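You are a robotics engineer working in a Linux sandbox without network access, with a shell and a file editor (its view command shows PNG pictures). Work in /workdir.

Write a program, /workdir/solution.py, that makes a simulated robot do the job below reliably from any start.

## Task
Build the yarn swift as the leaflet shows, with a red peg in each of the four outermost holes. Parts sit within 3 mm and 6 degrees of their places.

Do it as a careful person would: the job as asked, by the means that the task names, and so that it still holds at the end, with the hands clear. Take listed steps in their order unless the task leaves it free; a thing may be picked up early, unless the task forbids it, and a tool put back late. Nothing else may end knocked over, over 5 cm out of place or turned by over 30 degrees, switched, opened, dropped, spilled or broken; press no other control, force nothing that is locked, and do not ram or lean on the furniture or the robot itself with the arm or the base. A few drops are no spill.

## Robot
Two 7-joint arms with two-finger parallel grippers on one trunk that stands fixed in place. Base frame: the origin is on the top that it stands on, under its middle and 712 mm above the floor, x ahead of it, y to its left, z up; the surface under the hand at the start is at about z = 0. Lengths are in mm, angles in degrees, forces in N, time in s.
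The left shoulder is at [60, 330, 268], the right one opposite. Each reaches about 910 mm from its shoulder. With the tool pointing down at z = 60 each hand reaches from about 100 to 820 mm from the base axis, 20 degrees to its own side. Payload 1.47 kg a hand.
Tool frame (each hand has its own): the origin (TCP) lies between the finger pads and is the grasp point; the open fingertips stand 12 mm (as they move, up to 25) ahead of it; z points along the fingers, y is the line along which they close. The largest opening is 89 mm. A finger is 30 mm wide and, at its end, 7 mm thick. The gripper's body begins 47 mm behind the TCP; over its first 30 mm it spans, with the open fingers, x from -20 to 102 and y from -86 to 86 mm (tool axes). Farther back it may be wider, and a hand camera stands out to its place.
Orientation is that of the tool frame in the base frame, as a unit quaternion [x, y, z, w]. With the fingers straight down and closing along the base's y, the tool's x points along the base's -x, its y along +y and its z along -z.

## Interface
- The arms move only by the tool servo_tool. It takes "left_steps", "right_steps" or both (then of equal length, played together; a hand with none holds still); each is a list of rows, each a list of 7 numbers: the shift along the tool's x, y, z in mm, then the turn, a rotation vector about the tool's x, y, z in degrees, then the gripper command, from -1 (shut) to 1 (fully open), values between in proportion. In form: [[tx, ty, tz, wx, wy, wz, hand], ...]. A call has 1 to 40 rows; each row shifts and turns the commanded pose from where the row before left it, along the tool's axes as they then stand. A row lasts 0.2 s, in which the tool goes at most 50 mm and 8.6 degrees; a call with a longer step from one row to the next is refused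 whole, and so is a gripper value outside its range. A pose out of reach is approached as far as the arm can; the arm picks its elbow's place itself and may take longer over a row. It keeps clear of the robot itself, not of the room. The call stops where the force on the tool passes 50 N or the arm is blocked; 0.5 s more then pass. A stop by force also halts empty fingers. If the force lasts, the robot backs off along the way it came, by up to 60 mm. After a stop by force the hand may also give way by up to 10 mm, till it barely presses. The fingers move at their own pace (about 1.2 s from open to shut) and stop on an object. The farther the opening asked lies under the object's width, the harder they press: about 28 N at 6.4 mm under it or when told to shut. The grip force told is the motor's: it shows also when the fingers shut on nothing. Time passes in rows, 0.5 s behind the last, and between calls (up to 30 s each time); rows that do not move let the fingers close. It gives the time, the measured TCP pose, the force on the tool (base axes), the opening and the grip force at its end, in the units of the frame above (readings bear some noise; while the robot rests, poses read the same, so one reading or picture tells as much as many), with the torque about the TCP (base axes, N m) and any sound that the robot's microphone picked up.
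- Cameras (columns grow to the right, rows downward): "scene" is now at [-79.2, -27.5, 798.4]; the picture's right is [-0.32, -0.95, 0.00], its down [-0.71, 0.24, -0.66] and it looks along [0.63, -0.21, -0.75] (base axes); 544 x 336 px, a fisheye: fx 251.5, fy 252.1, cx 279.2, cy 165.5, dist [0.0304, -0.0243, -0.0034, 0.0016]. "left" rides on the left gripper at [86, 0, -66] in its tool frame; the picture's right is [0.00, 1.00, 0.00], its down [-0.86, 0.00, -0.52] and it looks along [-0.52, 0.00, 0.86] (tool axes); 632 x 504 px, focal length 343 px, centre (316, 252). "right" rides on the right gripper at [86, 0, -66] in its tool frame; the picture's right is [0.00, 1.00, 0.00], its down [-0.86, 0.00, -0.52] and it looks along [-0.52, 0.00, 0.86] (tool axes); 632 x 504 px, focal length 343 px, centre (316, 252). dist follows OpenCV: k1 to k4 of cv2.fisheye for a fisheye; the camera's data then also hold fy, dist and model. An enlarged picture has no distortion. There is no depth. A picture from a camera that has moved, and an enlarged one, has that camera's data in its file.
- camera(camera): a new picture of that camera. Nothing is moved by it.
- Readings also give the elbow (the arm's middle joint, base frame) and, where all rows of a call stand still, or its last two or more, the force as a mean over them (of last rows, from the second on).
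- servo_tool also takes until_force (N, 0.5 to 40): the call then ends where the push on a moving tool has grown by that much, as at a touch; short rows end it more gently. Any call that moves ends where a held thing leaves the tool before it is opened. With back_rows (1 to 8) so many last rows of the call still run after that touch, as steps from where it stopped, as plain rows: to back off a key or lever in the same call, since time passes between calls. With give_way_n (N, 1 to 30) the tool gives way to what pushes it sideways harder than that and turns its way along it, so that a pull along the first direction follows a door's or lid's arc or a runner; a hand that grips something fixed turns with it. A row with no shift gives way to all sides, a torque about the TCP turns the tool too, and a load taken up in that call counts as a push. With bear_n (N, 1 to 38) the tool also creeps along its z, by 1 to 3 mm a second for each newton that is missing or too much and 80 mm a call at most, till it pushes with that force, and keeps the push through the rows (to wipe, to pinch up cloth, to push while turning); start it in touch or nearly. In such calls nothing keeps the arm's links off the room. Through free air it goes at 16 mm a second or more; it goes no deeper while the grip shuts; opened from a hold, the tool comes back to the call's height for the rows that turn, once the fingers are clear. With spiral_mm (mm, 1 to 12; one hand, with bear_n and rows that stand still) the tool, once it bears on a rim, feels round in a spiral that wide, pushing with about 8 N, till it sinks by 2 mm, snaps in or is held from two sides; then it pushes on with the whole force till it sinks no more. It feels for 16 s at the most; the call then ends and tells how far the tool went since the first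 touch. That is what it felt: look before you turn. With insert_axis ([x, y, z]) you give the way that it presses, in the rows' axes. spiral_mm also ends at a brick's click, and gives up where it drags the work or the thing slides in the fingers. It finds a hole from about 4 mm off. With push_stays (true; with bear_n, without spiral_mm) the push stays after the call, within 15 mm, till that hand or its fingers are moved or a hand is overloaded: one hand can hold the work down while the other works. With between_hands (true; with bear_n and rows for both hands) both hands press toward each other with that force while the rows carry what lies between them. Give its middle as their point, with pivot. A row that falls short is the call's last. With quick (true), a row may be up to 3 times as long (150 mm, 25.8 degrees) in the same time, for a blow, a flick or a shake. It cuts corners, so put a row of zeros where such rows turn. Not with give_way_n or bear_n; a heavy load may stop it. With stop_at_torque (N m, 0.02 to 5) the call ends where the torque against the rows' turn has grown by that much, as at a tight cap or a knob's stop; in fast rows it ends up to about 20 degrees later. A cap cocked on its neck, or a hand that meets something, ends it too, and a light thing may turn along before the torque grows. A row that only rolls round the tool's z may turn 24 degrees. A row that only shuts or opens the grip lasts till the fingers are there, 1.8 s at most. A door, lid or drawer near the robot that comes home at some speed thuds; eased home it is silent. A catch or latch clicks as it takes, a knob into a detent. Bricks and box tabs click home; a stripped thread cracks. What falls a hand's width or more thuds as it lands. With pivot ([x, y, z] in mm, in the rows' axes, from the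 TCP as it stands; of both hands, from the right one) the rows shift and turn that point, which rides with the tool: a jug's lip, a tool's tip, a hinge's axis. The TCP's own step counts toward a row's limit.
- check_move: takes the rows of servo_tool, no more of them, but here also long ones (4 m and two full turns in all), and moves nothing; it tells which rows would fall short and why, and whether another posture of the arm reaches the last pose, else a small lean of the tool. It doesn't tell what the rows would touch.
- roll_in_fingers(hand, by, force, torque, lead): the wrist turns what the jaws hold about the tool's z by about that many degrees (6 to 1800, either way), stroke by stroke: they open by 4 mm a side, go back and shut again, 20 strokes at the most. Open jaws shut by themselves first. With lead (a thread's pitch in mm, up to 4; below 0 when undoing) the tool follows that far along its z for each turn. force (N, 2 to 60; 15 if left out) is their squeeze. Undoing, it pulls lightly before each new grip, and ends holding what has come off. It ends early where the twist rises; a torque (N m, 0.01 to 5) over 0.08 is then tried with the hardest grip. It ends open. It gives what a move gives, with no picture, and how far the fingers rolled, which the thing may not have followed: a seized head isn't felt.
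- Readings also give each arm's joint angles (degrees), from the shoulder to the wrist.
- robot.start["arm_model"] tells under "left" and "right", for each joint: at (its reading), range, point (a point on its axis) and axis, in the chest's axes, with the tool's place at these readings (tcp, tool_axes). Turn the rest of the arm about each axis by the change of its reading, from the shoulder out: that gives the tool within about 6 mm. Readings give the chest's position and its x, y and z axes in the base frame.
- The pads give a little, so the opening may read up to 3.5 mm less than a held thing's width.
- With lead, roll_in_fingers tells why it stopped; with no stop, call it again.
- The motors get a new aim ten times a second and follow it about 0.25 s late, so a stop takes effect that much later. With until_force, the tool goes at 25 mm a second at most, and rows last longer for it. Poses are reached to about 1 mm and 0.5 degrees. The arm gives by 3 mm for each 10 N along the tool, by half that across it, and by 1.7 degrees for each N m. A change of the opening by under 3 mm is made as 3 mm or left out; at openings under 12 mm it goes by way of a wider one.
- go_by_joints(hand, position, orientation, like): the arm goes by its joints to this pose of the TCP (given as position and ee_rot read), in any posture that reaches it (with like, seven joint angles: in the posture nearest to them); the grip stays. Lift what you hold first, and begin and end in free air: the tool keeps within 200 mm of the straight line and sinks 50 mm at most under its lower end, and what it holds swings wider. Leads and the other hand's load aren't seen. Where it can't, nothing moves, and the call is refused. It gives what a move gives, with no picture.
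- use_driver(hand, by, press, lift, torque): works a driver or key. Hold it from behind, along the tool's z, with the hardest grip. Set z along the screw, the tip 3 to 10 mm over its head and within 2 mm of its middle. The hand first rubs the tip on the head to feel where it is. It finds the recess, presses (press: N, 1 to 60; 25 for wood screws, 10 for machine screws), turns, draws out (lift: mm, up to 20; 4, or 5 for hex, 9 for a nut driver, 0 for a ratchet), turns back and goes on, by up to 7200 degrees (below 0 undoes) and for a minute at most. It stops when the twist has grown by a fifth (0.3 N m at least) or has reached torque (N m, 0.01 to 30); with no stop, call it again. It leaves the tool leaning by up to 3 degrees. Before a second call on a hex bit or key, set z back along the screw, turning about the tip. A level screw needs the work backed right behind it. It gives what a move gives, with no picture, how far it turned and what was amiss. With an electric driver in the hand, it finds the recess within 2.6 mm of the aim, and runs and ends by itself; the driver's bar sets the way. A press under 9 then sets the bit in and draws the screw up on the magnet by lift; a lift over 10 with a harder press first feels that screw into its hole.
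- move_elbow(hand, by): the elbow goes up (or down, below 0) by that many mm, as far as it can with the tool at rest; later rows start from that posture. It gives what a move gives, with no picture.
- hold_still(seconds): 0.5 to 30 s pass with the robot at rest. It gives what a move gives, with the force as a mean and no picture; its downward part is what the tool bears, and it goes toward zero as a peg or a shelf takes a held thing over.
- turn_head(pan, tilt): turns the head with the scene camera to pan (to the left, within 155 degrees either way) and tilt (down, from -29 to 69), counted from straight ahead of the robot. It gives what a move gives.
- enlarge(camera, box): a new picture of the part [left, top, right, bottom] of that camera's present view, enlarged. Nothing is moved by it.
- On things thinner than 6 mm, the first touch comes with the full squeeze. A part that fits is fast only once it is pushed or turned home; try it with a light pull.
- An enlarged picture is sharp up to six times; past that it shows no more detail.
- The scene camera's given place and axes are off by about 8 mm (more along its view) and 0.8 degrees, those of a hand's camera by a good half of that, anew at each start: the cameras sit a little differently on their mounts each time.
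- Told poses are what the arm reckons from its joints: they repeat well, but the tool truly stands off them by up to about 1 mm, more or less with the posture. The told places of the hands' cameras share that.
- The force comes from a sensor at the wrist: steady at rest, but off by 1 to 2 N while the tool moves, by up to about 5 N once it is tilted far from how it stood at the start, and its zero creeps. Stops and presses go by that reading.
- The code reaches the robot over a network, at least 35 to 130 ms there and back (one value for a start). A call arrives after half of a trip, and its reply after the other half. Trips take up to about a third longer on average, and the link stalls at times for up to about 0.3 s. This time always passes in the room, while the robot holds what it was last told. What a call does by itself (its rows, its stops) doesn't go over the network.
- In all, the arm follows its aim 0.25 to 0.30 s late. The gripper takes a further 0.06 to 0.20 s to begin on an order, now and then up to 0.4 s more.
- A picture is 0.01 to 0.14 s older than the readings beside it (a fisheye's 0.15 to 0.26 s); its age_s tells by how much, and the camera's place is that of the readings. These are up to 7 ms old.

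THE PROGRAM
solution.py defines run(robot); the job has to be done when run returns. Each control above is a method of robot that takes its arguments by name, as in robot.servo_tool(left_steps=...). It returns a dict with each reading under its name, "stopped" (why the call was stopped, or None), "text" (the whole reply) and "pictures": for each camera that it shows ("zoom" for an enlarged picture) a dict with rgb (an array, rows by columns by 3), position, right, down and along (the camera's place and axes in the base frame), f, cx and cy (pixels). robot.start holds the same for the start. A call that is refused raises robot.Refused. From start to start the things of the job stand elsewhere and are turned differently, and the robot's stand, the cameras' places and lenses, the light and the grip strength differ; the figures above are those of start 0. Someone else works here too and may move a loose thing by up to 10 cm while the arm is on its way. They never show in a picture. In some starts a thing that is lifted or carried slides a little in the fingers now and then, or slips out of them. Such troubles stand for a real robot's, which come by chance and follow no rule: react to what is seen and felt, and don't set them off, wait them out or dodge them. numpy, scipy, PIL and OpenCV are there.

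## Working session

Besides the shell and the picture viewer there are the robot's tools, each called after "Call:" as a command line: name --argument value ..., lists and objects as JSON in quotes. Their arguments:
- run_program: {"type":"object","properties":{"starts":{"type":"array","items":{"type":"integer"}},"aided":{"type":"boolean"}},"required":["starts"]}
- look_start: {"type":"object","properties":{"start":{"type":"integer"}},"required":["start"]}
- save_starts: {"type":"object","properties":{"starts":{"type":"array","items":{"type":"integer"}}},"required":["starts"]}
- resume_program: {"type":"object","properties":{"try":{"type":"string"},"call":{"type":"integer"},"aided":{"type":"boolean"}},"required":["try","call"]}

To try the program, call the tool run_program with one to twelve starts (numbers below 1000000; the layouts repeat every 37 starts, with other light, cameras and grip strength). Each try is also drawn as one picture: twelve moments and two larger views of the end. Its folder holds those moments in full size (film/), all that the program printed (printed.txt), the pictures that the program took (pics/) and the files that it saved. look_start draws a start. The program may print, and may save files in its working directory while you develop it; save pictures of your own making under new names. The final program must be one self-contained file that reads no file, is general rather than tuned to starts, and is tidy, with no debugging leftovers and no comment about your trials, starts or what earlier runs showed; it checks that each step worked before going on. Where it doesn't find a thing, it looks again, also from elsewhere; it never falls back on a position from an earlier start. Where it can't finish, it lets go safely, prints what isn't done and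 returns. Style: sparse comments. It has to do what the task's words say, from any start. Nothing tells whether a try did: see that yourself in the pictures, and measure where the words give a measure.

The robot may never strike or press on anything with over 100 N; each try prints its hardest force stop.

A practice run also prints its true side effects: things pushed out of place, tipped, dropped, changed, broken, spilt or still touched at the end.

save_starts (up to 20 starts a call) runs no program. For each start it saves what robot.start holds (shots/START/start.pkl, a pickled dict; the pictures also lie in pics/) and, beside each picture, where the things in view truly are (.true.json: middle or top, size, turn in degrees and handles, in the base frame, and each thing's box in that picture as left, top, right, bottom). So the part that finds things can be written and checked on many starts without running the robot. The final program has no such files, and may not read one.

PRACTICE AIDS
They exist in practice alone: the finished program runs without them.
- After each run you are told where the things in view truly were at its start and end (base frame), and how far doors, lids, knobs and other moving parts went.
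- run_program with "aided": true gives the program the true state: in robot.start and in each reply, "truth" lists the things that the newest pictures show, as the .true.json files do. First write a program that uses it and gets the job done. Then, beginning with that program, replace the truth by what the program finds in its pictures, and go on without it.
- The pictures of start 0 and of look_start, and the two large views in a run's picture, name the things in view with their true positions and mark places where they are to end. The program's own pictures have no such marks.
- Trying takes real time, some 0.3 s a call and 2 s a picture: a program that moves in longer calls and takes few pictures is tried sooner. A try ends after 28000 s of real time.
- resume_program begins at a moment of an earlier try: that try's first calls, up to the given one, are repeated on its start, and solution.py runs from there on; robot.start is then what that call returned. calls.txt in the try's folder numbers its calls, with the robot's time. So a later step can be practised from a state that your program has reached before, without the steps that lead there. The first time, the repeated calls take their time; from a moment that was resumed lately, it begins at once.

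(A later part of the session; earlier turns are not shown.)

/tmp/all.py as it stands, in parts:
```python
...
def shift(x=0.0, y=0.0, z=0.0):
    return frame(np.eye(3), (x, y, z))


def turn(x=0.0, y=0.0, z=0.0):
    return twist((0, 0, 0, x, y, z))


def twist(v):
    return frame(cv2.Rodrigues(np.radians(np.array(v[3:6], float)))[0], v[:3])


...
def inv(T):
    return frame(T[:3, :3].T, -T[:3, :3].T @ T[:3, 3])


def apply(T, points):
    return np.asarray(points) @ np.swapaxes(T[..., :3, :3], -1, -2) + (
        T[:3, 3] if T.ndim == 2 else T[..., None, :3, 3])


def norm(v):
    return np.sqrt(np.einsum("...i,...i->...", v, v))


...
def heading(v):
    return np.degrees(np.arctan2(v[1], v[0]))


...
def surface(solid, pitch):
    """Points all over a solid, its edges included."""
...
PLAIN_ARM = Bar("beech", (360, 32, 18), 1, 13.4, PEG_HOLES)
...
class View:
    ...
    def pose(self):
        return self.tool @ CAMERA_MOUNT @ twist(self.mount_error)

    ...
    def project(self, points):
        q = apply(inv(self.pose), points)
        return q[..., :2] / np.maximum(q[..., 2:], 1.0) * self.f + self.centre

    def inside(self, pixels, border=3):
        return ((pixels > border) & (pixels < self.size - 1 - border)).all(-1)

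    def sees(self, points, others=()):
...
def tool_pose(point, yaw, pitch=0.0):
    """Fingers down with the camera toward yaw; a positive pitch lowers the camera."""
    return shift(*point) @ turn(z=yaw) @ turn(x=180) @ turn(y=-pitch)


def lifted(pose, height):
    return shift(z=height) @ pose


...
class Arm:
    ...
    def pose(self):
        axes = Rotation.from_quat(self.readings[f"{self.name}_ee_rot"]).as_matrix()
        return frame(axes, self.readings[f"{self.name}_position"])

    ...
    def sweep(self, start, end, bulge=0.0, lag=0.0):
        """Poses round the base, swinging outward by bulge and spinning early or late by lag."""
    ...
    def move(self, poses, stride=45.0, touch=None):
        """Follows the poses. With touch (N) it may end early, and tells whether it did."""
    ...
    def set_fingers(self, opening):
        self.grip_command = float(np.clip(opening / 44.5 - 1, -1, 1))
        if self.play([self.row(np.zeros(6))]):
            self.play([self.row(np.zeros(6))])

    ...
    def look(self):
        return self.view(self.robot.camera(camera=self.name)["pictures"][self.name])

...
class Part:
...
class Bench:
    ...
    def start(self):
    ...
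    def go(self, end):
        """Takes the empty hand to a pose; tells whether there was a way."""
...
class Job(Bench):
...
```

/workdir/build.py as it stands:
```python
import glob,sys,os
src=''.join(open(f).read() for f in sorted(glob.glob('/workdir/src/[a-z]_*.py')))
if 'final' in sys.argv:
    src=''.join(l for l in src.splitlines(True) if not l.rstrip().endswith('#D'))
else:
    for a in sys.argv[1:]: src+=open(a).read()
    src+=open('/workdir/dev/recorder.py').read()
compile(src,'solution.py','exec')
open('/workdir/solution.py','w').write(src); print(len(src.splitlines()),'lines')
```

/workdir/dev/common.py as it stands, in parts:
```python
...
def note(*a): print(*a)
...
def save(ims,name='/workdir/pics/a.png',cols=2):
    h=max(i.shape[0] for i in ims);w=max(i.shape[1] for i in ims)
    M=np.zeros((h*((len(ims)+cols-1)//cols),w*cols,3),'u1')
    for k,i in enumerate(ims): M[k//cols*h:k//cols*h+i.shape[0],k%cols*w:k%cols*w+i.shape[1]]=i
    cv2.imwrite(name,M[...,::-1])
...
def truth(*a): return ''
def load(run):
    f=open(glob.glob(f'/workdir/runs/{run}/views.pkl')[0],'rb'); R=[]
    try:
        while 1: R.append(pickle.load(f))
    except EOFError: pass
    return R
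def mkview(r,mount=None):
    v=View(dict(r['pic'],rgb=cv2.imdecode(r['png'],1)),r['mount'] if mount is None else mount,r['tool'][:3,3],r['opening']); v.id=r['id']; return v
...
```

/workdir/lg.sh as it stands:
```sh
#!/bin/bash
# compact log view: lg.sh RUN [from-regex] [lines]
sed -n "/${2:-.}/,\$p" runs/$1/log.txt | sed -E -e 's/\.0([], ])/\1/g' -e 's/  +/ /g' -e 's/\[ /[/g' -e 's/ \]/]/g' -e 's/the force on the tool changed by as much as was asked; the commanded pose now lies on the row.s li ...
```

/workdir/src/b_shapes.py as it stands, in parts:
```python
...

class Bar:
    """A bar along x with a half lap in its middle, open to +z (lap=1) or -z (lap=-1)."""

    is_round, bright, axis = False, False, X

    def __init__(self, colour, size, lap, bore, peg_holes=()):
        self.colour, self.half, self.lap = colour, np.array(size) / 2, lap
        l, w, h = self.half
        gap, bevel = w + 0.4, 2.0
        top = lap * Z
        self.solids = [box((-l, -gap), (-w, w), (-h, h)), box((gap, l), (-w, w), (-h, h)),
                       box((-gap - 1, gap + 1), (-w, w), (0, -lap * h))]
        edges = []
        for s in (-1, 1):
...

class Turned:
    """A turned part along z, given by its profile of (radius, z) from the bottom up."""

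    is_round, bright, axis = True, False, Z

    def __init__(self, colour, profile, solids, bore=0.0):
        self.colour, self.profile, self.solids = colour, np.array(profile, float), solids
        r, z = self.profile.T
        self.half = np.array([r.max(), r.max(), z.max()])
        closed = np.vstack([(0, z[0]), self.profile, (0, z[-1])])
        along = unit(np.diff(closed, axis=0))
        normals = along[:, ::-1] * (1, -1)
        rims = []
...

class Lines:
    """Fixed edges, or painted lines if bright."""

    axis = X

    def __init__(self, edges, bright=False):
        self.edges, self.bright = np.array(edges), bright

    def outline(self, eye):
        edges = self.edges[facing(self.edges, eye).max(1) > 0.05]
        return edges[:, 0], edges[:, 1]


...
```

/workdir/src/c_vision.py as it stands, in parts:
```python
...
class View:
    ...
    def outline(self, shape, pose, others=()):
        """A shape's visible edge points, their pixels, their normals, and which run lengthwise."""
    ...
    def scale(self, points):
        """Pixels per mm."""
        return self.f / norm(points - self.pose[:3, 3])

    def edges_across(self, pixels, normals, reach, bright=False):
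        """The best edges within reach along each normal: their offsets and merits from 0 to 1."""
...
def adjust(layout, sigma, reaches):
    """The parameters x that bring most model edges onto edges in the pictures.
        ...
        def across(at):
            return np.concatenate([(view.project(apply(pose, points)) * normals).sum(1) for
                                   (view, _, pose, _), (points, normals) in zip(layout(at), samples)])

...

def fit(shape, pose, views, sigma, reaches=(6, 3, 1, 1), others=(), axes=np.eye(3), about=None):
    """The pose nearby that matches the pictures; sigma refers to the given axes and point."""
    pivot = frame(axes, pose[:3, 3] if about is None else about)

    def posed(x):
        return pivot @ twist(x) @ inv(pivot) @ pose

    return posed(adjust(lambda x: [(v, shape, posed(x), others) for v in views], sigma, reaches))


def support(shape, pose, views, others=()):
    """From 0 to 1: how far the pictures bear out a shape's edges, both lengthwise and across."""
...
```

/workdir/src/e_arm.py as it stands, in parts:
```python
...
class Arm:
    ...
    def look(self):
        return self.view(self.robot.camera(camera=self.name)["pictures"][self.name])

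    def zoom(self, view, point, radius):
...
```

View /workdir/pics/a.png

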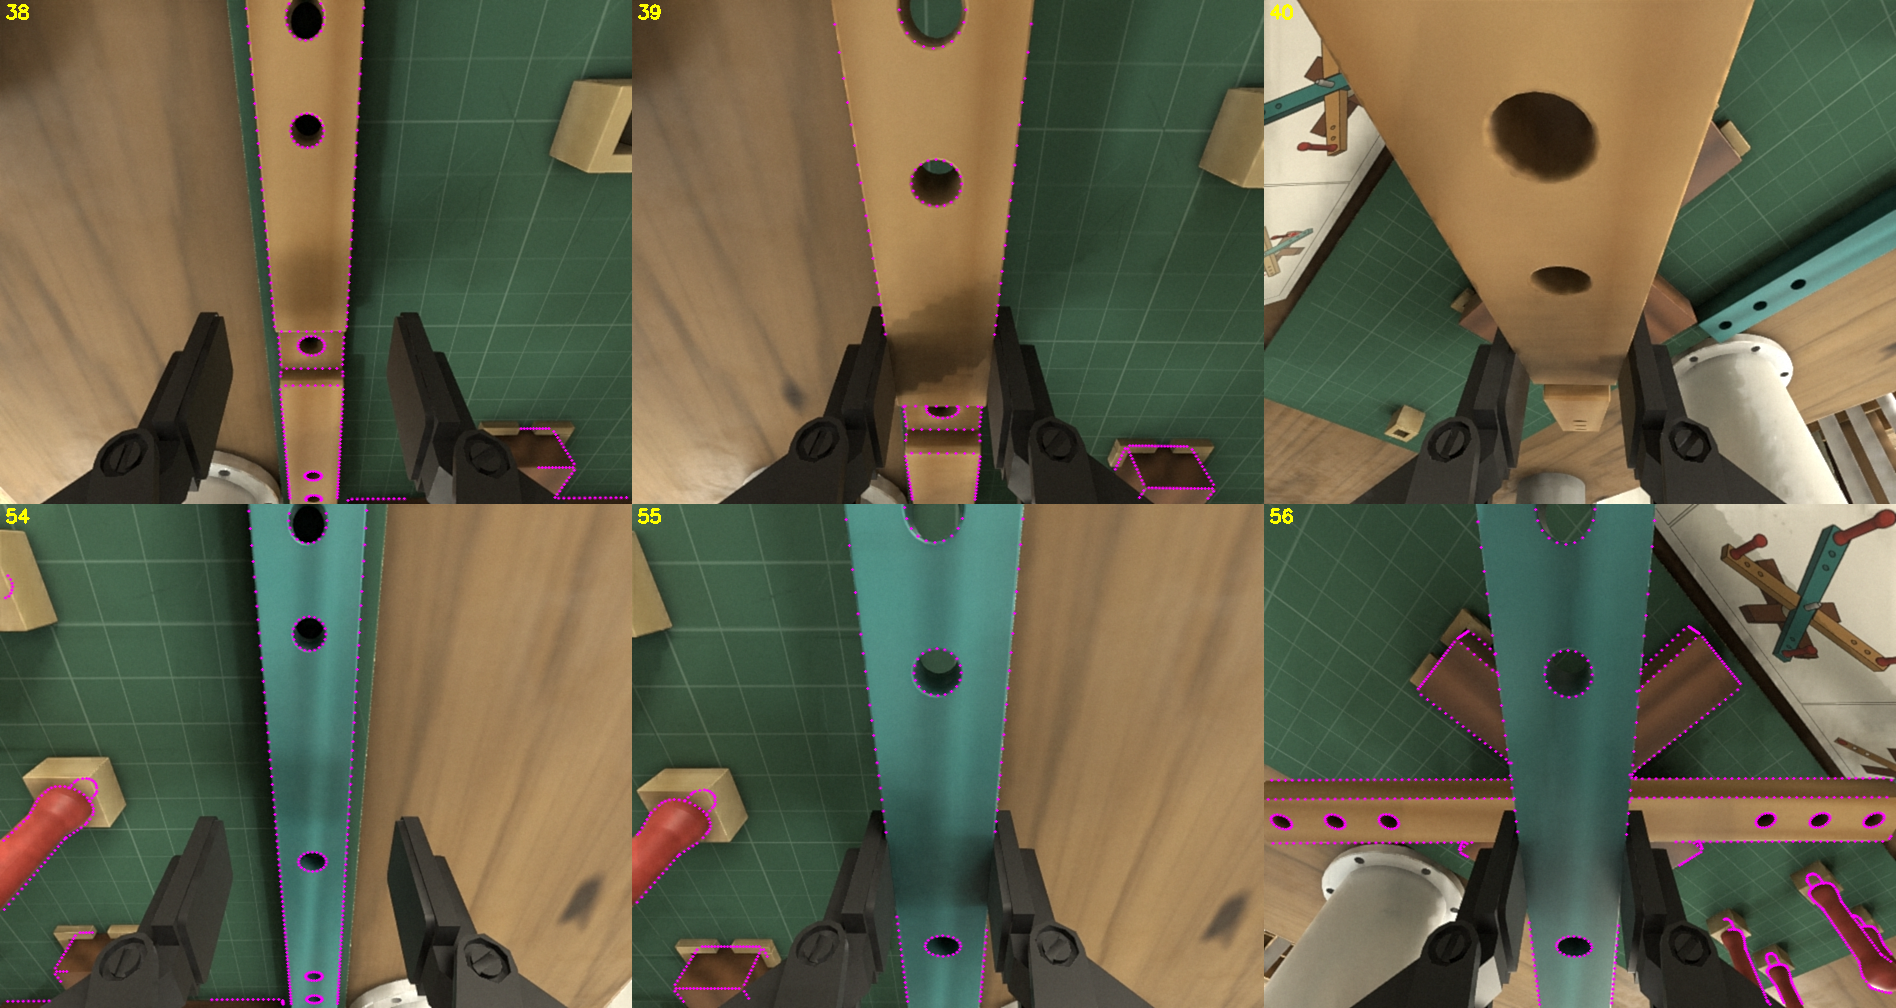

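```bash
cd /workdir && cat > dev/x_rub.py <<'E'

def run(robot):
    j = Job(robot); views = j.start(); arm = j.arm
    plain = Part("plain arm", PLAIN_ARM, shift(150, -155, 15) @ turn(z=90)); j.parts = [plain]
    def rep(tag):
        r = robot.hold_still(seconds=0.5); arm.readings.update(r); arm.look()
        note(tag, r['right_position'], r['right_contact_force'], r['right_torque'], r['right_opening'], truth(plain, plain.pose)[:45])
    for dx in (8, 0):
        pick = tool_pose((150, -116, 32.4), 90)
        arm.set_fingers(56); j.go(lifted(pick, 80)); arm.move([pick], stride=8); rep('open')
        arm.set_fingers(0); rep('shut')
        for z in (2, 6, 12, 20, 30, 45, 60):
            arm.move([shift(dx, 0, z) @ pick], stride=5); rep('dx %d z %d' % (dx, z))
        if dx:
            for x in (4, 0, -3, -6, -10):
                arm.move([shift(x, 0, 30) @ pick], stride=5); rep('x %d' % x)
        arm.move([shift(dx, 0, 3) @ pick, pick], stride=5); arm.set_fingers(56); arm.move([lifted(pick, 80)])
E
python build.py dev/x_rub.py
```

```text
1330 lines
```

Call:
run_program --starts '[4]' --aided true

```text
start 4: the program ran to its end; ended at 131 s after 104 calls; force stops 0; side effects: none; picture: runs/014_start4/film.png
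truly, at the start (base frame, mm): swift cross foot middle [365.0, -90.0, 18.0], turned -90.0 degrees; swift collar middle [303.0, 4.0, 17.0], turned 150.0 degrees; plain swift arm middle [150.0, -155.0, 15.0], turned -90.0 degrees; teal swift arm middle [150.0, -545.0, 15.0], turned -90.0 degrees; swift peg middle [255.0, -580.0, 53.0], turned -90.0 degrees; swift peg middle [255.0, -665.0, 53.0], turned -90.0 degrees; swift peg middle [345.0, -580.0, 53.0], turned -90.0 degrees; swift peg middle [345.0, -665.0, 53.0], turned -90.0 degrees; jute pouch middle [635.0, -93.0, 310.0], turned -90.0 degrees; twine roll middle [624.0, -333.0, 246.0], turned -90.0 degrees; sealed crayon case middle [625.0, 137.0, 422.0], turned -90.0 degrees; twine roll middle [624.0, -333.0, 322.0], turned -90.0 degrees; yarn swift leaflet middle [510.0, -350.0, 133.0], turned -90.0 degrees; big clear tub middle [624.0, -397.0, 296.0], turned -90.0 degrees; twine roll middle [624.0, -397.0, 246.0], turned -90.0 degrees; twine roll middle [624.0, -397.0, 322.0], turned -90.0 degrees
truly, at the end (base frame, mm): swift cross foot middle [387.0, -93.0, 18.0], turned -94.0 degrees; swift spindle middle [271.0, -50.0, 50.0], turned -80.0 degrees; swift collar middle [328.0, 2.0, 17.0], turned 147.0 degrees; plain swift arm middle [151.0, -152.0, 15.0], turned -90.0 degrees; teal swift arm middle [156.0, -544.0, 15.0], turned -91.0 degrees; swift peg middle [260.0, -580.0, 53.0], turned -91.0 degrees; swift peg middle [259.0, -666.0, 53.0], turned -91.0 degrees; swift peg middle [350.0, -582.0, 53.0], turned -91.0 degrees; swift peg middle [348.0, -667.0, 53.0], turned -91.0 degrees; paper towel roll middle [590.0, 433.0, 302.0], turned 90.0 degrees; swift project board middle [275.0, -351.0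, 14.0], turned -91.0 degrees; swift bottom foot middle [296.0, -351.0, 18.0], turned -91.0 degrees; sealed crayon case middle [625.0, 137.0, 422.0], turned -90.0 degrees; left socket flap middle [578.0, 400.0, 4.0], turned to -0.0 degrees (shut 0.0, open 95.0); yarn swift leaflet middle [514.0, -353.0, 133.0], turned -91.0 degrees
truly, parts that move: left socket flap turns from 0 (shut) to 95 (open) degrees: -0 at the start, -0 to -0 on the way, -0 at the end
CRASH ^^^^^^^^
  File "solution.py", line 742, in move
    raise Trouble(stopped)
<run_path>.Trouble: stopped in row 5 (right hand): the held thing left the tool; the commanded pose is now the measured one
```

```bash
cd /workdir && ./lg.sh 014_start4 open 40
```

```text
[34 61] open [150.1 -115.8 33.3] [0 0 0.4] [-0.01 0 0] 56 TRUE [150 -155 15] yaw -90 tilt 0 e
[37 64] shut [150 -115.8 33.3] [0.2 0.2 0.3] [0.12 0.05 0] 32 TRUE [150 -155 15] yaw -90 tilt 0 e
[40 66] dx 8 z 2 [157.9 -115.6 33.9] [-0.2 -0.7 0.2] [0.15 -0.02 0] 32 TRUE [158 -155 16] yaw -90 tilt 0 e
[43 69] dx 8 z 6 [158.3 -116.5 38.2] [0.2 -0.4 -1] [0.1 0.03 0] 32 TRUE [158 -156 20] yaw -90 tilt 0 e
[46 72] dx 8 z 12 [157.9 -115.8 44.8] [0.1 -0.1 0.3] [0.13 0.02 0.06] 32 TRUE [158 -155 15] yaw -90 tilt 0 e
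[49 74] dx 8 z 20 [157.9 -116.2 52.9] [0 0.1 -0.9] [0.03 0.01 -0.01] 32 TRUE [158 -155 23] yaw -90 tilt 1 e
[52 77] dx 8 z 30 [157.6 -116.1 61.7] [0.1 -0.5 -1] [0.12 0.02 0] 32 TRUE [158 -155 32] yaw -90 tilt 0 e
[55 80] dx 8 z 45 [158.3 -116.1 77.8] [0 -0.3 -1.3] [0.09 0.01 -0.01] 32 TRUE [159 -155 48] yaw -90 tilt 0 e
[58 84] dx 8 z 60 [158.4 -115.7 92.1] [-0.3 -0.1 -1] [0.07 -0.04 -0.01] 32 TRUE [158 -155 62] yaw -90 tilt 0 e
[61 87] x 4 [154.1 -115.7 62.8] [0.7 -0.5 -0.2] [-0.01 -0.05 0.21] 32 TRUE [155 -155 33] yaw -89 tilt 0 e
[64 90] x 0 [150.4 -114.4 63.8] [4.2 2.1 -0.3] [0.09 -0.06 0.82] 32 TRUE [152 -153 33] yaw -88 tilt 0 e
[67 92] x -3 [147.7 -114.2 62.5] [5.5 3.4 -0.3] [0.09 -0.12 1.11] 32.8 TRUE [149 -153 33] yaw -88 tilt 0 e
[70 95] x -6 [145.3 -114.6 63.8] [5.7 6.8 -0.2] [0.15 -0.11 1.13] 33.6 TRUE [147 -153 34] yaw -87 tilt 1 e
[73 98] x -10 [138.7 -118.4 60.9] [6.5 1.7 -0.6] [0.04 -0.06 1.24] 34.4 TRUE [142 -157 31] yaw -85 tilt 0 e
[82 110] open [149.5 -115.5 32.9] [0 -0.6 0.1] [0.08 -0.01 0] 56 TRUE [147 -158 15] yaw -92 tilt 0 e
[85 113] shut [149.4 -115.5 32.8] [-0.1 -0.6 -0.1] [0.29 -0.02 0] 32 TRUE [150 -158 15] yaw -90 tilt 0 e
[88 116] dx 0 z 2 [150.2 -115.8 33.9] [0.2 -0.6 -1] [0.14 0.03 -0.01] 32 TRUE [150 -158 16] yaw -90 tilt 0 e
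[91 118] dx 0 z 6 [150.5 -115.8 38.9] [0 -0.6 -1] [0.13 0 -0.01] 32 TRUE [150 -158 21] yaw -90 tilt 0 e
[94 121] dx 0 z 12 [149.9 -116 44.1] [0.1 -0.2 -0.8] [0.07 0.02 -0.01] 32 TRUE [150 -158 26] yaw -90 tilt 0 e
[97 124] dx 0 z 20 [149.6 -116 52.2] [-0.4 -1.2 -2.2] [0.36 -0.06 -0.01] 32 TRUE [150 -158 32] yaw -90 tilt 2 e
[100 127] dx 0 z 30 [150 -116.2 62.3] [0.5 -0.4 -2.1] [0.31 -0.08 0.15] 32 TRUE [150 -158 40] yaw -90 tilt 5 e
[103 130] dx 0 z 45 [150.3 -116.2 78] [2.7 -1.5 -2.3] [0.33 -0.13 0.56] 32.4 TRUE [151 -158 52] yaw -89 tilt 9 e
[104 131] .servo_tool r5 LEFT THE TOOL [149.5 -115.6 92.3] [0.2 -0.3 0.4] 0.0
[104 131] CRASH Traceback (most recent call last):
 File "solution.py" line 1327 in run
 _run(_Robot(robot))
 ~~~~^^^^^^^^^^^^^^^
 File "solution.py" line 1268 in run
 arm.move([shift(dx 0 z) @ pick] stride=5); rep('dx %d z %d' % (dx z))
 ~~~~~~~~^^^^^^^^^^^^^^^^^^^^^^^^^^^^^^^^^^^^
 File "solution.py" line 742 in move
 raise Trouble(stopped)
<run_path>.Trouble: r5 LEFT THE TOOL 

[104 131] real 119 cpu 2 pictures 29
```

```bash
cd /workdir && python - <<'E'
exec(open('/workdir/dev/common.py').read())
ims=[]
for run in ('013_start4','013_start0'):
  R=load(run); sc=[]
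  for r in R:
    if r['pic']['f']>400: continue
    v=mkview(r); p=np.array([[110,-330,40.],[60,-330,0],[100,-330,120]]); u=v.project(p)
    if v.inside(u,10).all() and v.sees(p[:1])[0]: sc.append((norm(v.pose[:3,3]-p[0]),r['id'],heading(v.pose[:3,3]-(60,-330,0))))
  sc.sort(); used=[]
  for d,i,h in sc:
    if all(abs(h-x)>25 for x in used):
        used.append(h); v=mkview(R[i]); im=v.rgb.copy()
        for z in (35,):
          for a in range(0,360,6):
            u=v.project(np.array([60+80*np.cos(np.radians(a)),-330+80*np.sin(np.radians(a)),z])); cv2.circle(im,(int(u[0]),int(u[1])),1,(255,0,255),-1)
        ims.append(im); print(run,i,d,h)
save(ims[:6],cols=3)
E
```

```text
013_start4 78 251.09806085820287 36.61389998181205
013_start4 100 299.30860319423493 -49.55289181288555
013_start4 52 334.51016822620113 -20.286630846874633
013_start4 2 534.5464431796645 10.259428427093601
013_start0 35 243.82671012852185 -8.338511578140725
013_start0 0 669.6243623063575 -41.544205353310666
```

View /workdir/pics/a.png

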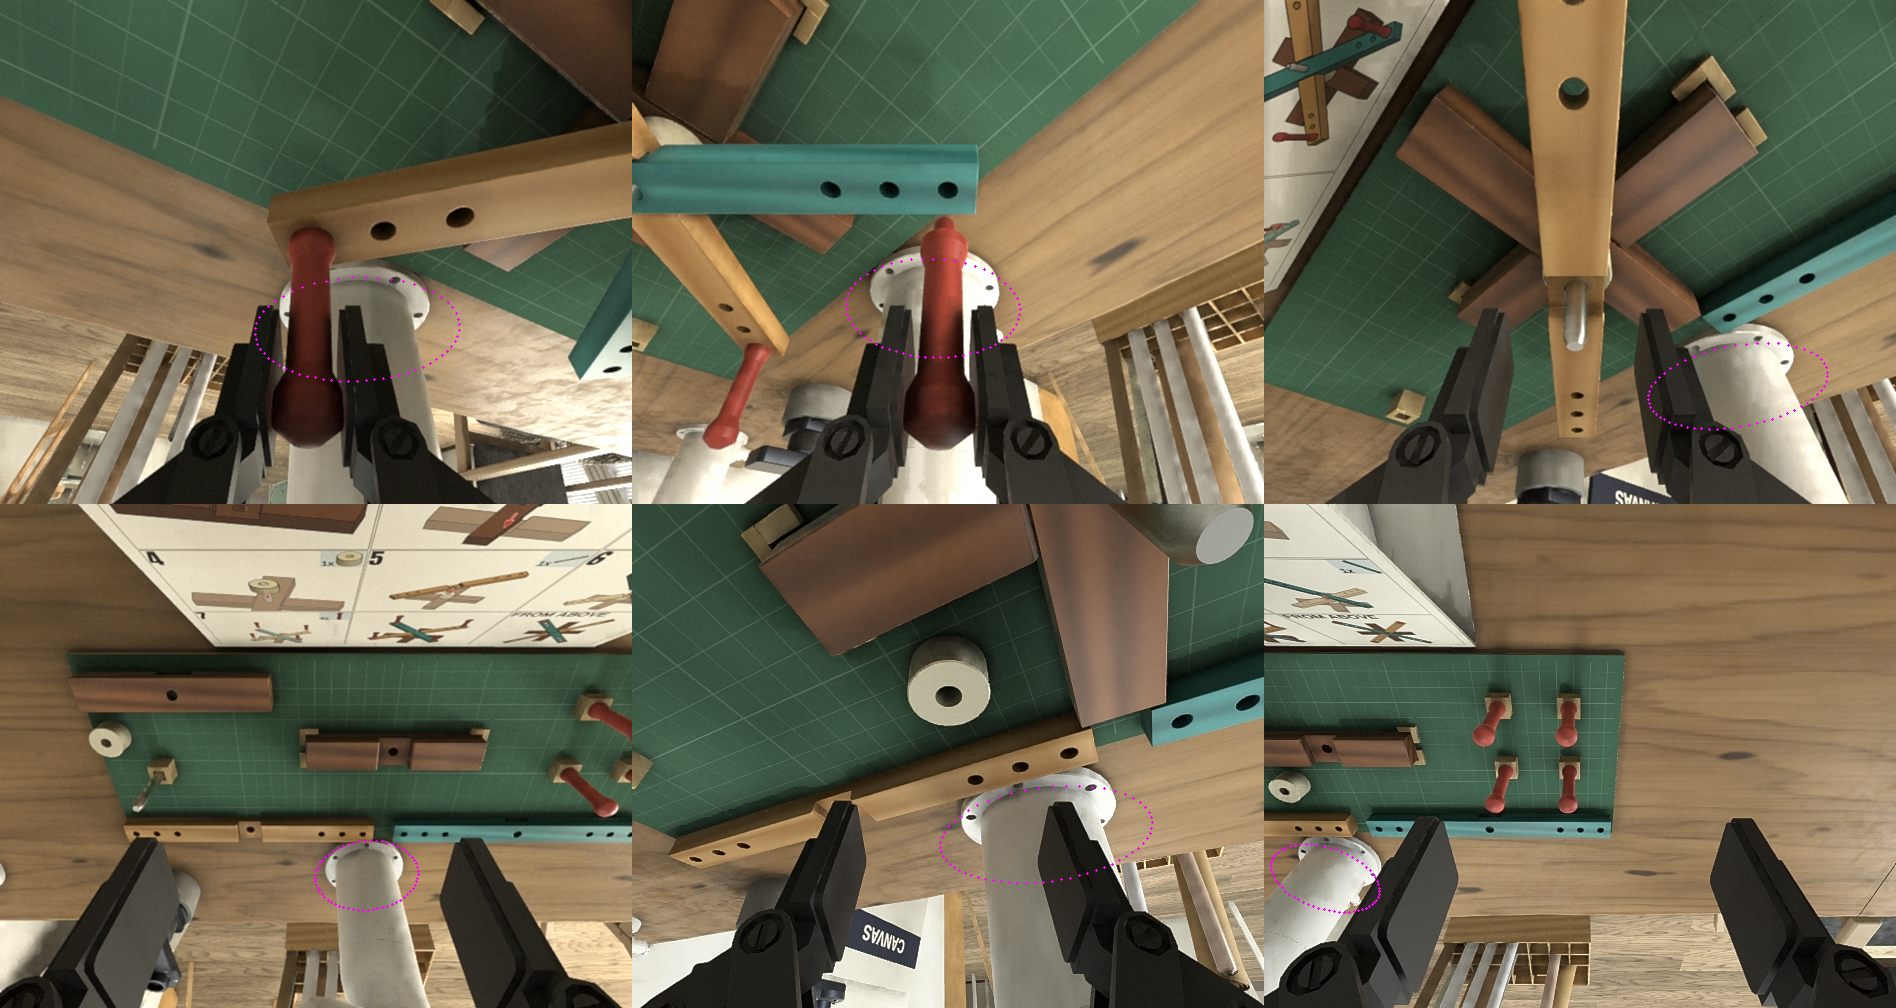

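```bash
cd /workdir && cat > dev/x_rub.py <<'E'

def run(robot):
    j = Job(robot); views = j.start(); arm = j.arm
    pick = tool_pose((150, -116, 32.4), 90)
    arm.set_fingers(56); j.go(lifted(pick, 80)); arm.move([pick], stride=8); arm.set_fingers(0)
    arm.move([shift(0, 0, 3) @ pick, shift(30, 0, 3) @ pick, shift(30, -20, 3) @ pick], stride=6)
    def probe(tag, a, d):
        arm.move([a], stride=20)
        s = arm.move([shift(*d) @ a], stride=1.2, touch=1.5)
        note(tag, s, arm.pose[:3, 3])
        arm.move([a], stride=10)
    for z in (18, 25, 32, 40, 50, 60, 75, 90, 110, 140, 170, 200, 230):
        probe('side z%d (r = x-76)' % z, shift(25, -20, z - 15) @ pick, (-45, 0, 0))
    arm.move([shift(60, 0, 160) @ pick])
    for az in (72, -90):
        def at(r, z): return tool_pose((60 + r * np.cos(np.radians(az)), -330 + r * np.sin(np.radians(az)), z + 17.4), az)
        arm.move(arm.sweep(arm.pose, at(330, 200))[::2], stride=30)
        for z in (200, 140, 90, 60, 45, 30):
            probe('end az%d z%d (r = R-219)' % (az, z), at(325, z), at(265, z)[:3, 3] - at(325, z)[:3, 3])
            note('   r', norm(arm.pose[:2, 3] - (60, -330)) - 219)
        arm.move([at(330, 200)])
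        if az == 72:
            arm.move([tool_pose((330, 0, 217), 0)])
            for z in (200, 150, 100, 70, 45):
                probe('mast z%d (x-219)' % z, tool_pose((310, 0, z + 17.4), 0), (-70, 0, 0))
            arm.move([tool_pose((330, 0, 217), 0)])
E
python build.py dev/x_rub.py
```

```text
1339 lines
```

Call:
run_program --starts '[4]' --aided true

```text
start 4: the program ran to its end; ended at 407 s after 135 calls; force stops 0; side effects: swift arm low is still touched; picture: runs/015_start4/film.png
truly, at the start (base frame, mm): swift cross foot middle [365.0, -90.0, 18.0], turned -90.0 degrees; swift collar middle [303.0, 4.0, 17.0], turned 150.0 degrees; plain swift arm middle [150.0, -155.0, 15.0], turned -90.0 degrees; teal swift arm middle [150.0, -545.0, 15.0], turned -90.0 degrees; swift peg middle [255.0, -580.0, 53.0], turned -90.0 degrees; swift peg middle [255.0, -665.0, 53.0], turned -90.0 degrees; swift peg middle [345.0, -580.0, 53.0], turned -90.0 degrees; swift peg middle [345.0, -665.0, 53.0], turned -90.0 degrees; jute pouch middle [635.0, -93.0, 310.0], turned -90.0 degrees; twine roll middle [624.0, -333.0, 246.0], turned -90.0 degrees; sealed crayon case middle [625.0, 137.0, 422.0], turned -90.0 degrees; twine roll middle [624.0, -333.0, 322.0], turned -90.0 degrees; yarn swift leaflet middle [510.0, -350.0, 133.0], turned -90.0 degrees; big clear tub middle [624.0, -397.0, 296.0], turned -90.0 degrees; twine roll middle [624.0, -397.0, 246.0], turned -90.0 degrees; twine roll middle [624.0, -397.0, 322.0], turned -90.0 degrees
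truly, at the end (base frame, mm): swift cross foot middle [365.0, -90.0, 18.0], turned -90.0 degrees; swift collar middle [303.0, 4.0, 17.0], turned 150.0 degrees; plain swift arm middle [59.0, -620.0, 192.0], turned 90.0 degrees; teal swift arm middle [149.0, -545.0, 15.0], turned -90.0 degrees; swift peg middle [254.0, -580.0, 53.0], turned -90.0 degrees; swift peg middle [254.0, -665.0, 53.0], turned -90.0 degrees; swift peg middle [343.0, -579.0, 54.0], turned -90.0 degrees; paper towel roll middle [590.0, 433.0, 302.0], turned 90.0 degrees; sealed crayon case middle [625.0, 137.0, 422.0], turned -90.0 degrees; left socket flap middle [578.0, 400.0, 4.0], turned to -0.0 degrees (shut 0.0, open 95.0); yarn swift leaflet middle [362.0, -799.0, 79.0], turned -113.0 degrees; swift project board middle [265.0, -350.0, 14.0], turned -90.0 degrees; swift bottom foot middle [285.0, -350.0, 18.0], turned -90.0 degrees
truly, parts that move: left socket flap turns from 0 (shut) to 95 (open) degrees: -0 at the start, -0 to -0 on the way, -0 at the end
```

```bash
cd /workdir && ./lg.sh 015_start4 "side z18" 140 | grep -v TOUCH
```

```text
[36 73] side z18 (r = x-76) True [138.3 -136. 35.9]
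[39 83] side z25 (r = x-76) True [137.3 -134.8 42.1]
[42 91] side z32 (r = x-76) True [155.5 -136. 49.5]
[45 98] side z40 (r = x-76) True [155.9 -136.2 57.5]
[48 105] side z50 (r = x-76) True [154.6 -136.2 67.7]
[51 112] side z60 (r = x-76) True [154.4 -135.9 77.4]
[54 120] side z75 (r = x-76) True [156. -135.7 92.7]
[57 127] side z90 (r = x-76) True [155.5 -135.4 107.6]
[60 136] side z110 (r = x-76) True [143. -135.8 127.9]
[63 145] side z140 (r = x-76) True [143.8 -135.7 157.2]
[66 155] side z170 (r = x-76) True [143.5 -135.8 187.]
[69 166] side z200 (r = x-76) True [138.8 -136. 217.4]
[72 176] side z230 (r = x-76) True [141.2 -135.8 247.4]
[77 190] end az72 z200 (r = R-219) True [147.7 -60.6 217.2]
[78 192] r 106.46790932440632
[80 203] end az72 z140 (r = R-219) True [145.7 -65.5 157.7]
[81 205] r 105.71156431516266
[83 214] end az72 z90 (r = R-219) True [148.6 -55.9 107.7]
[84 216] r 106.53961356492391
[86 224] end az72 z60 (r = R-219) True [149.7 -55.5 78.4]
[87 226] r 105.8091901409195
[89 235] end az72 z45 (r = R-219) True [149.6 -55.3 62.3]
[90 236] r 105.96599822135238
[92 245] end az72 z30 (r = R-219) True [149.2 -55.5 47.6]
[93 247] r 105.99946153801545
[98 266] mast z200 (x-219) False [239.1 0.1 217.8]
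[102 284] mast z150 (x-219) False [239.4 -0.7 167.2]
[106 300] mast z100 (x-219) True [248.8 -0.6 117.3]
[109 312] mast z70 (x-219) True [269.1 -0.5 87.3]
[112 324] mast z45 (x-219) True [265.6 0.3 62.3]
[118 350] end az-90 z200 (r = R-219) True [60. -609.6 217.2]
[119 352] r 106.00001538461504
[121 363] end az-90 z140 (r = R-219) True [60.2 -610.1 158.2]
[122 365] r 106.60055282508353
[124 375] end az-90 z90 (r = R-219) True [60.3 -612.5 107.6]
[125 377] r 105.40038532652824
[127 387] end az-90 z60 (r = R-219) True [60.4 -611.6 76.7]
[128 389] r 106.2000615006092
[130 398] end az-90 z45 (r = R-219) True [59.9 -611.7 63.]
[131 400] r 106.80001534683811
[133 404] end az-90 z30 (r = R-219) True [60.1 -648.4 47.4]
[134 405] r 106.10013841891856
[135 407] real 345 cpu 2 pictures 7
```

```bash
cd /workdir
python - <<'E'
exec(open('/workdir/dev/common.py').read())
def crop(v,p,h=50,s=4):
    u=v.project(np.array(p,float)); 
    if not v.inside(u,0): return None
    return cv2.resize(cv2.getRectSubPix(v.rgb,(2*h,2*h),(float(u[0]),float(u[1]))),None,fx=s,fy=s,interpolation=cv2.INTER_CUBIC)
ims=[]
R=load('013_start6'); ims+=[crop(mkview(R[i]),(300,-130,50)) for i in (26,27,28,29)]
R=load('013_start13'); ims+=[crop(mkview(R[i]),(386,-19,17)) for i in range(4)]
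ims+=[crop(mkview(R[i]),(255,-50,50)) for i in range(4)]
save([i for i in ims if i is not None],cols=4)
E
```

```text
(no output)
```

View /workdir/pics/a.png

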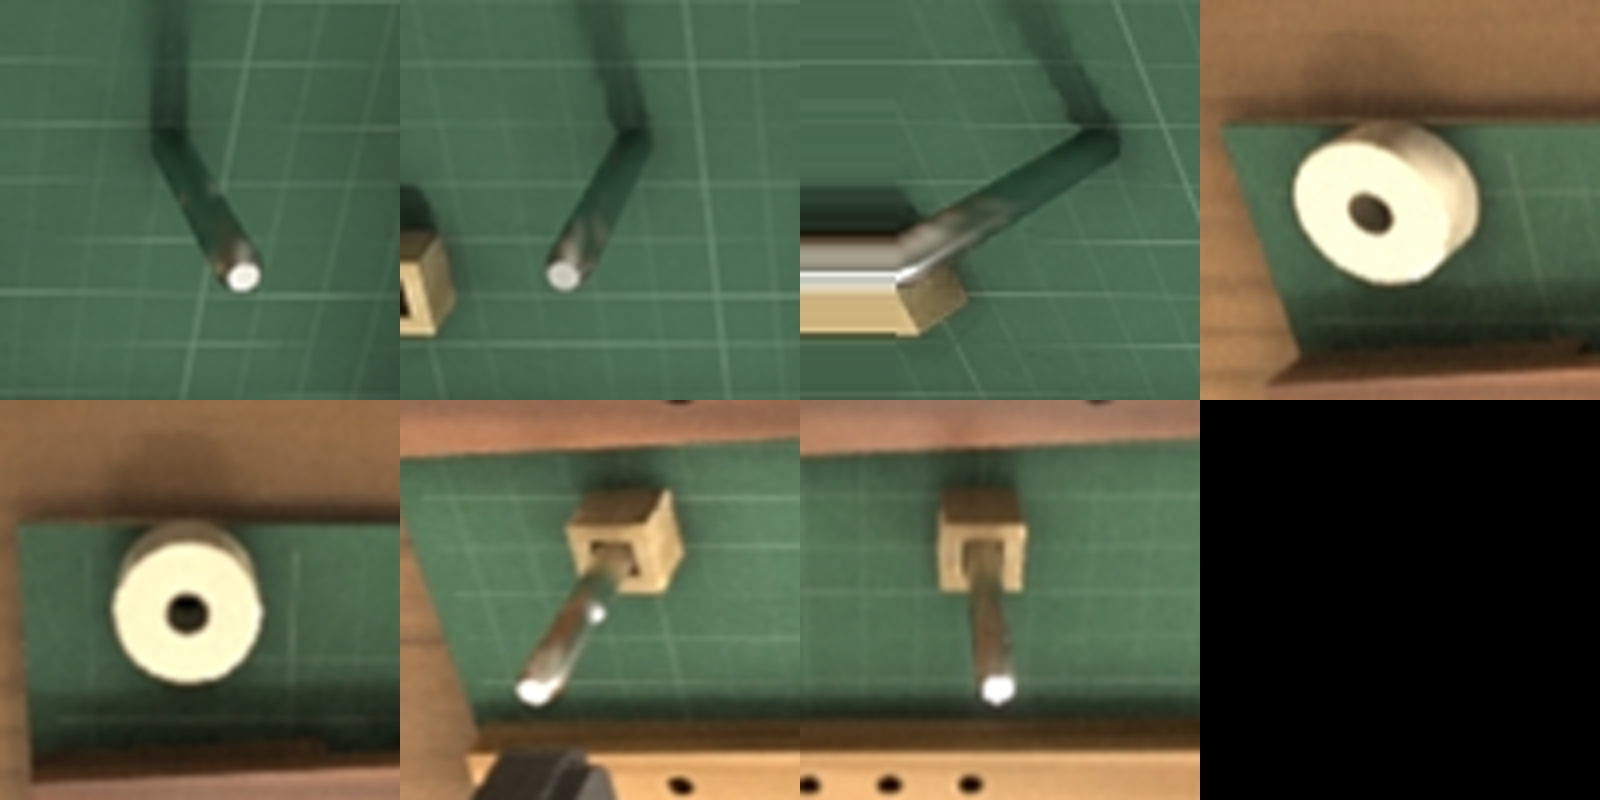

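```bash
cd /workdir && python - <<'E'
p='src/c_vision.py'; s=open(p).read()
i=s.index('def fit(shape')
s=s[:i]+'''def support(sights):
    """From 0 to 1: how far the pictures bear out the edges, both lengthwise and across."""
    hits, counts = np.zeros(2), np.zeros(2)
    for view, shape, pose, others in sights:
        points, pixels, normals, lengthwise = view.outline(shape, pose, others)
        slack = 0.7 + 0.3 * view.scale(apply(pose, points))
        merits = view.edges_across(pixels, normals, slack, shape.bright)[1][:, 0]
        hits += np.bincount(lengthwise, np.clip(merits * 4 - 0.7, 0, 1), 2)
        counts += np.bincount(lengthwise, minlength=2)
    overall = hits.sum() / (counts.sum() + 10)
    return float(np.min((hits + 15 * overall) / (counts + 15)))


def fit(items, views, pivot, sigma, reaches=(6, 3, 1, 1)):
    """Moves items (shape, pose, solids that may hide it) as one. Returns support and motion."""
    def motion(x):
        return pivot @ twist(x) @ inv(pivot)

    def layout(x):
        return [(view, shape, motion(x) @ pose, others)
                for view in views for shape, pose, others in items]

    x = adjust(layout, sigma, reaches)
    return support(layout(x)), motion(x)
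'''
open(p,'w').write(s)

p='src/e_arm.py'; s=open(p).read()
s=s.replace('''        return self.view(self.robot.camera(camera=self.name)["pictures"][self.name])
''','''        self.readings.update(self.robot.camera(camera=self.name))
        return self.view(self.readings["pictures"][self.name])
''')
open(p,'w').write(s)

p='src/b_shapes.py'; s=open(p).read()
s=s.replace('''class Bar:
''','''class Shape:
    is_round, bright, axis = False, False, X

    @cached_property
    def body(self):
        return np.vstack([surface(solid, 10) for solid in self.solids])


class Bar(Shape):
''').replace('''    is_round, bright, axis = False, False, X

    def __init__(self, colour, size''','''    def __init__(self, colour, size''').replace('class Turned:','class Turned(Shape):').replace('    is_round, bright, axis = True, False, Z\n','    is_round, axis = True, Z\n').replace('class Lines:','class Lines(Shape):').replace('''    axis = X

    def __init__(self, edges''','''    def __init__(self, edges''')
open(p,'w').write(s)
E
grep -n "camera" runs/013_start4/calls.txt | head -3; head -c 600 runs/013_start4/calls.txt; python - <<'E'
import pickle
d=pickle.load(open('/workdir/runs/009_start1/data.pkl','rb'))
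print(type(d),len(d)); 
x=d[3] if isinstance(d,list) else list(d.values())[3]
print(type(x), x.keys() if hasattr(x,'keys') else [type(k) for k in x])
E
```

```text
3:3 2.6 s camera
9:9 18.8 s camera
12:12 21.9 s camera
1 1.4 s turn_head
2 2.5 s hold_still
3 2.6 s camera
4 9.7 s servo_tool
5 11.0 s servo_tool
6 11.9 s servo_tool
7 12.0 s check_move
8 18.6 s servo_tool
9 18.8 s camera
10 18.9 s check_move
11 21.8 s servo_tool
12 21.9 s camera
13 22.1 s check_move
14 24.7 s servo_tool
15 24.9 s camera
16 25.0 s check_move
17 27.9 s servo_tool
18 28.0 s camera
19 28.4 s check_move
20 33.7 s servo_tool
21 33.8 s camera
22 34.0 s check_move
23 39.1 s servo_tool
24 40.2 s move_elbow
25 40.4 s camera
26 40.5 s check_move
27 45.6 s servo_tool
28 45.7 s camera
29 54.0 s check_move
30 55.2 s servo_tool
31 55.6 s check_<class 'list'> 35
<class 'dict'> dict_keys(['cam', 'tag', 'pic', 'truth', 'state'])
```

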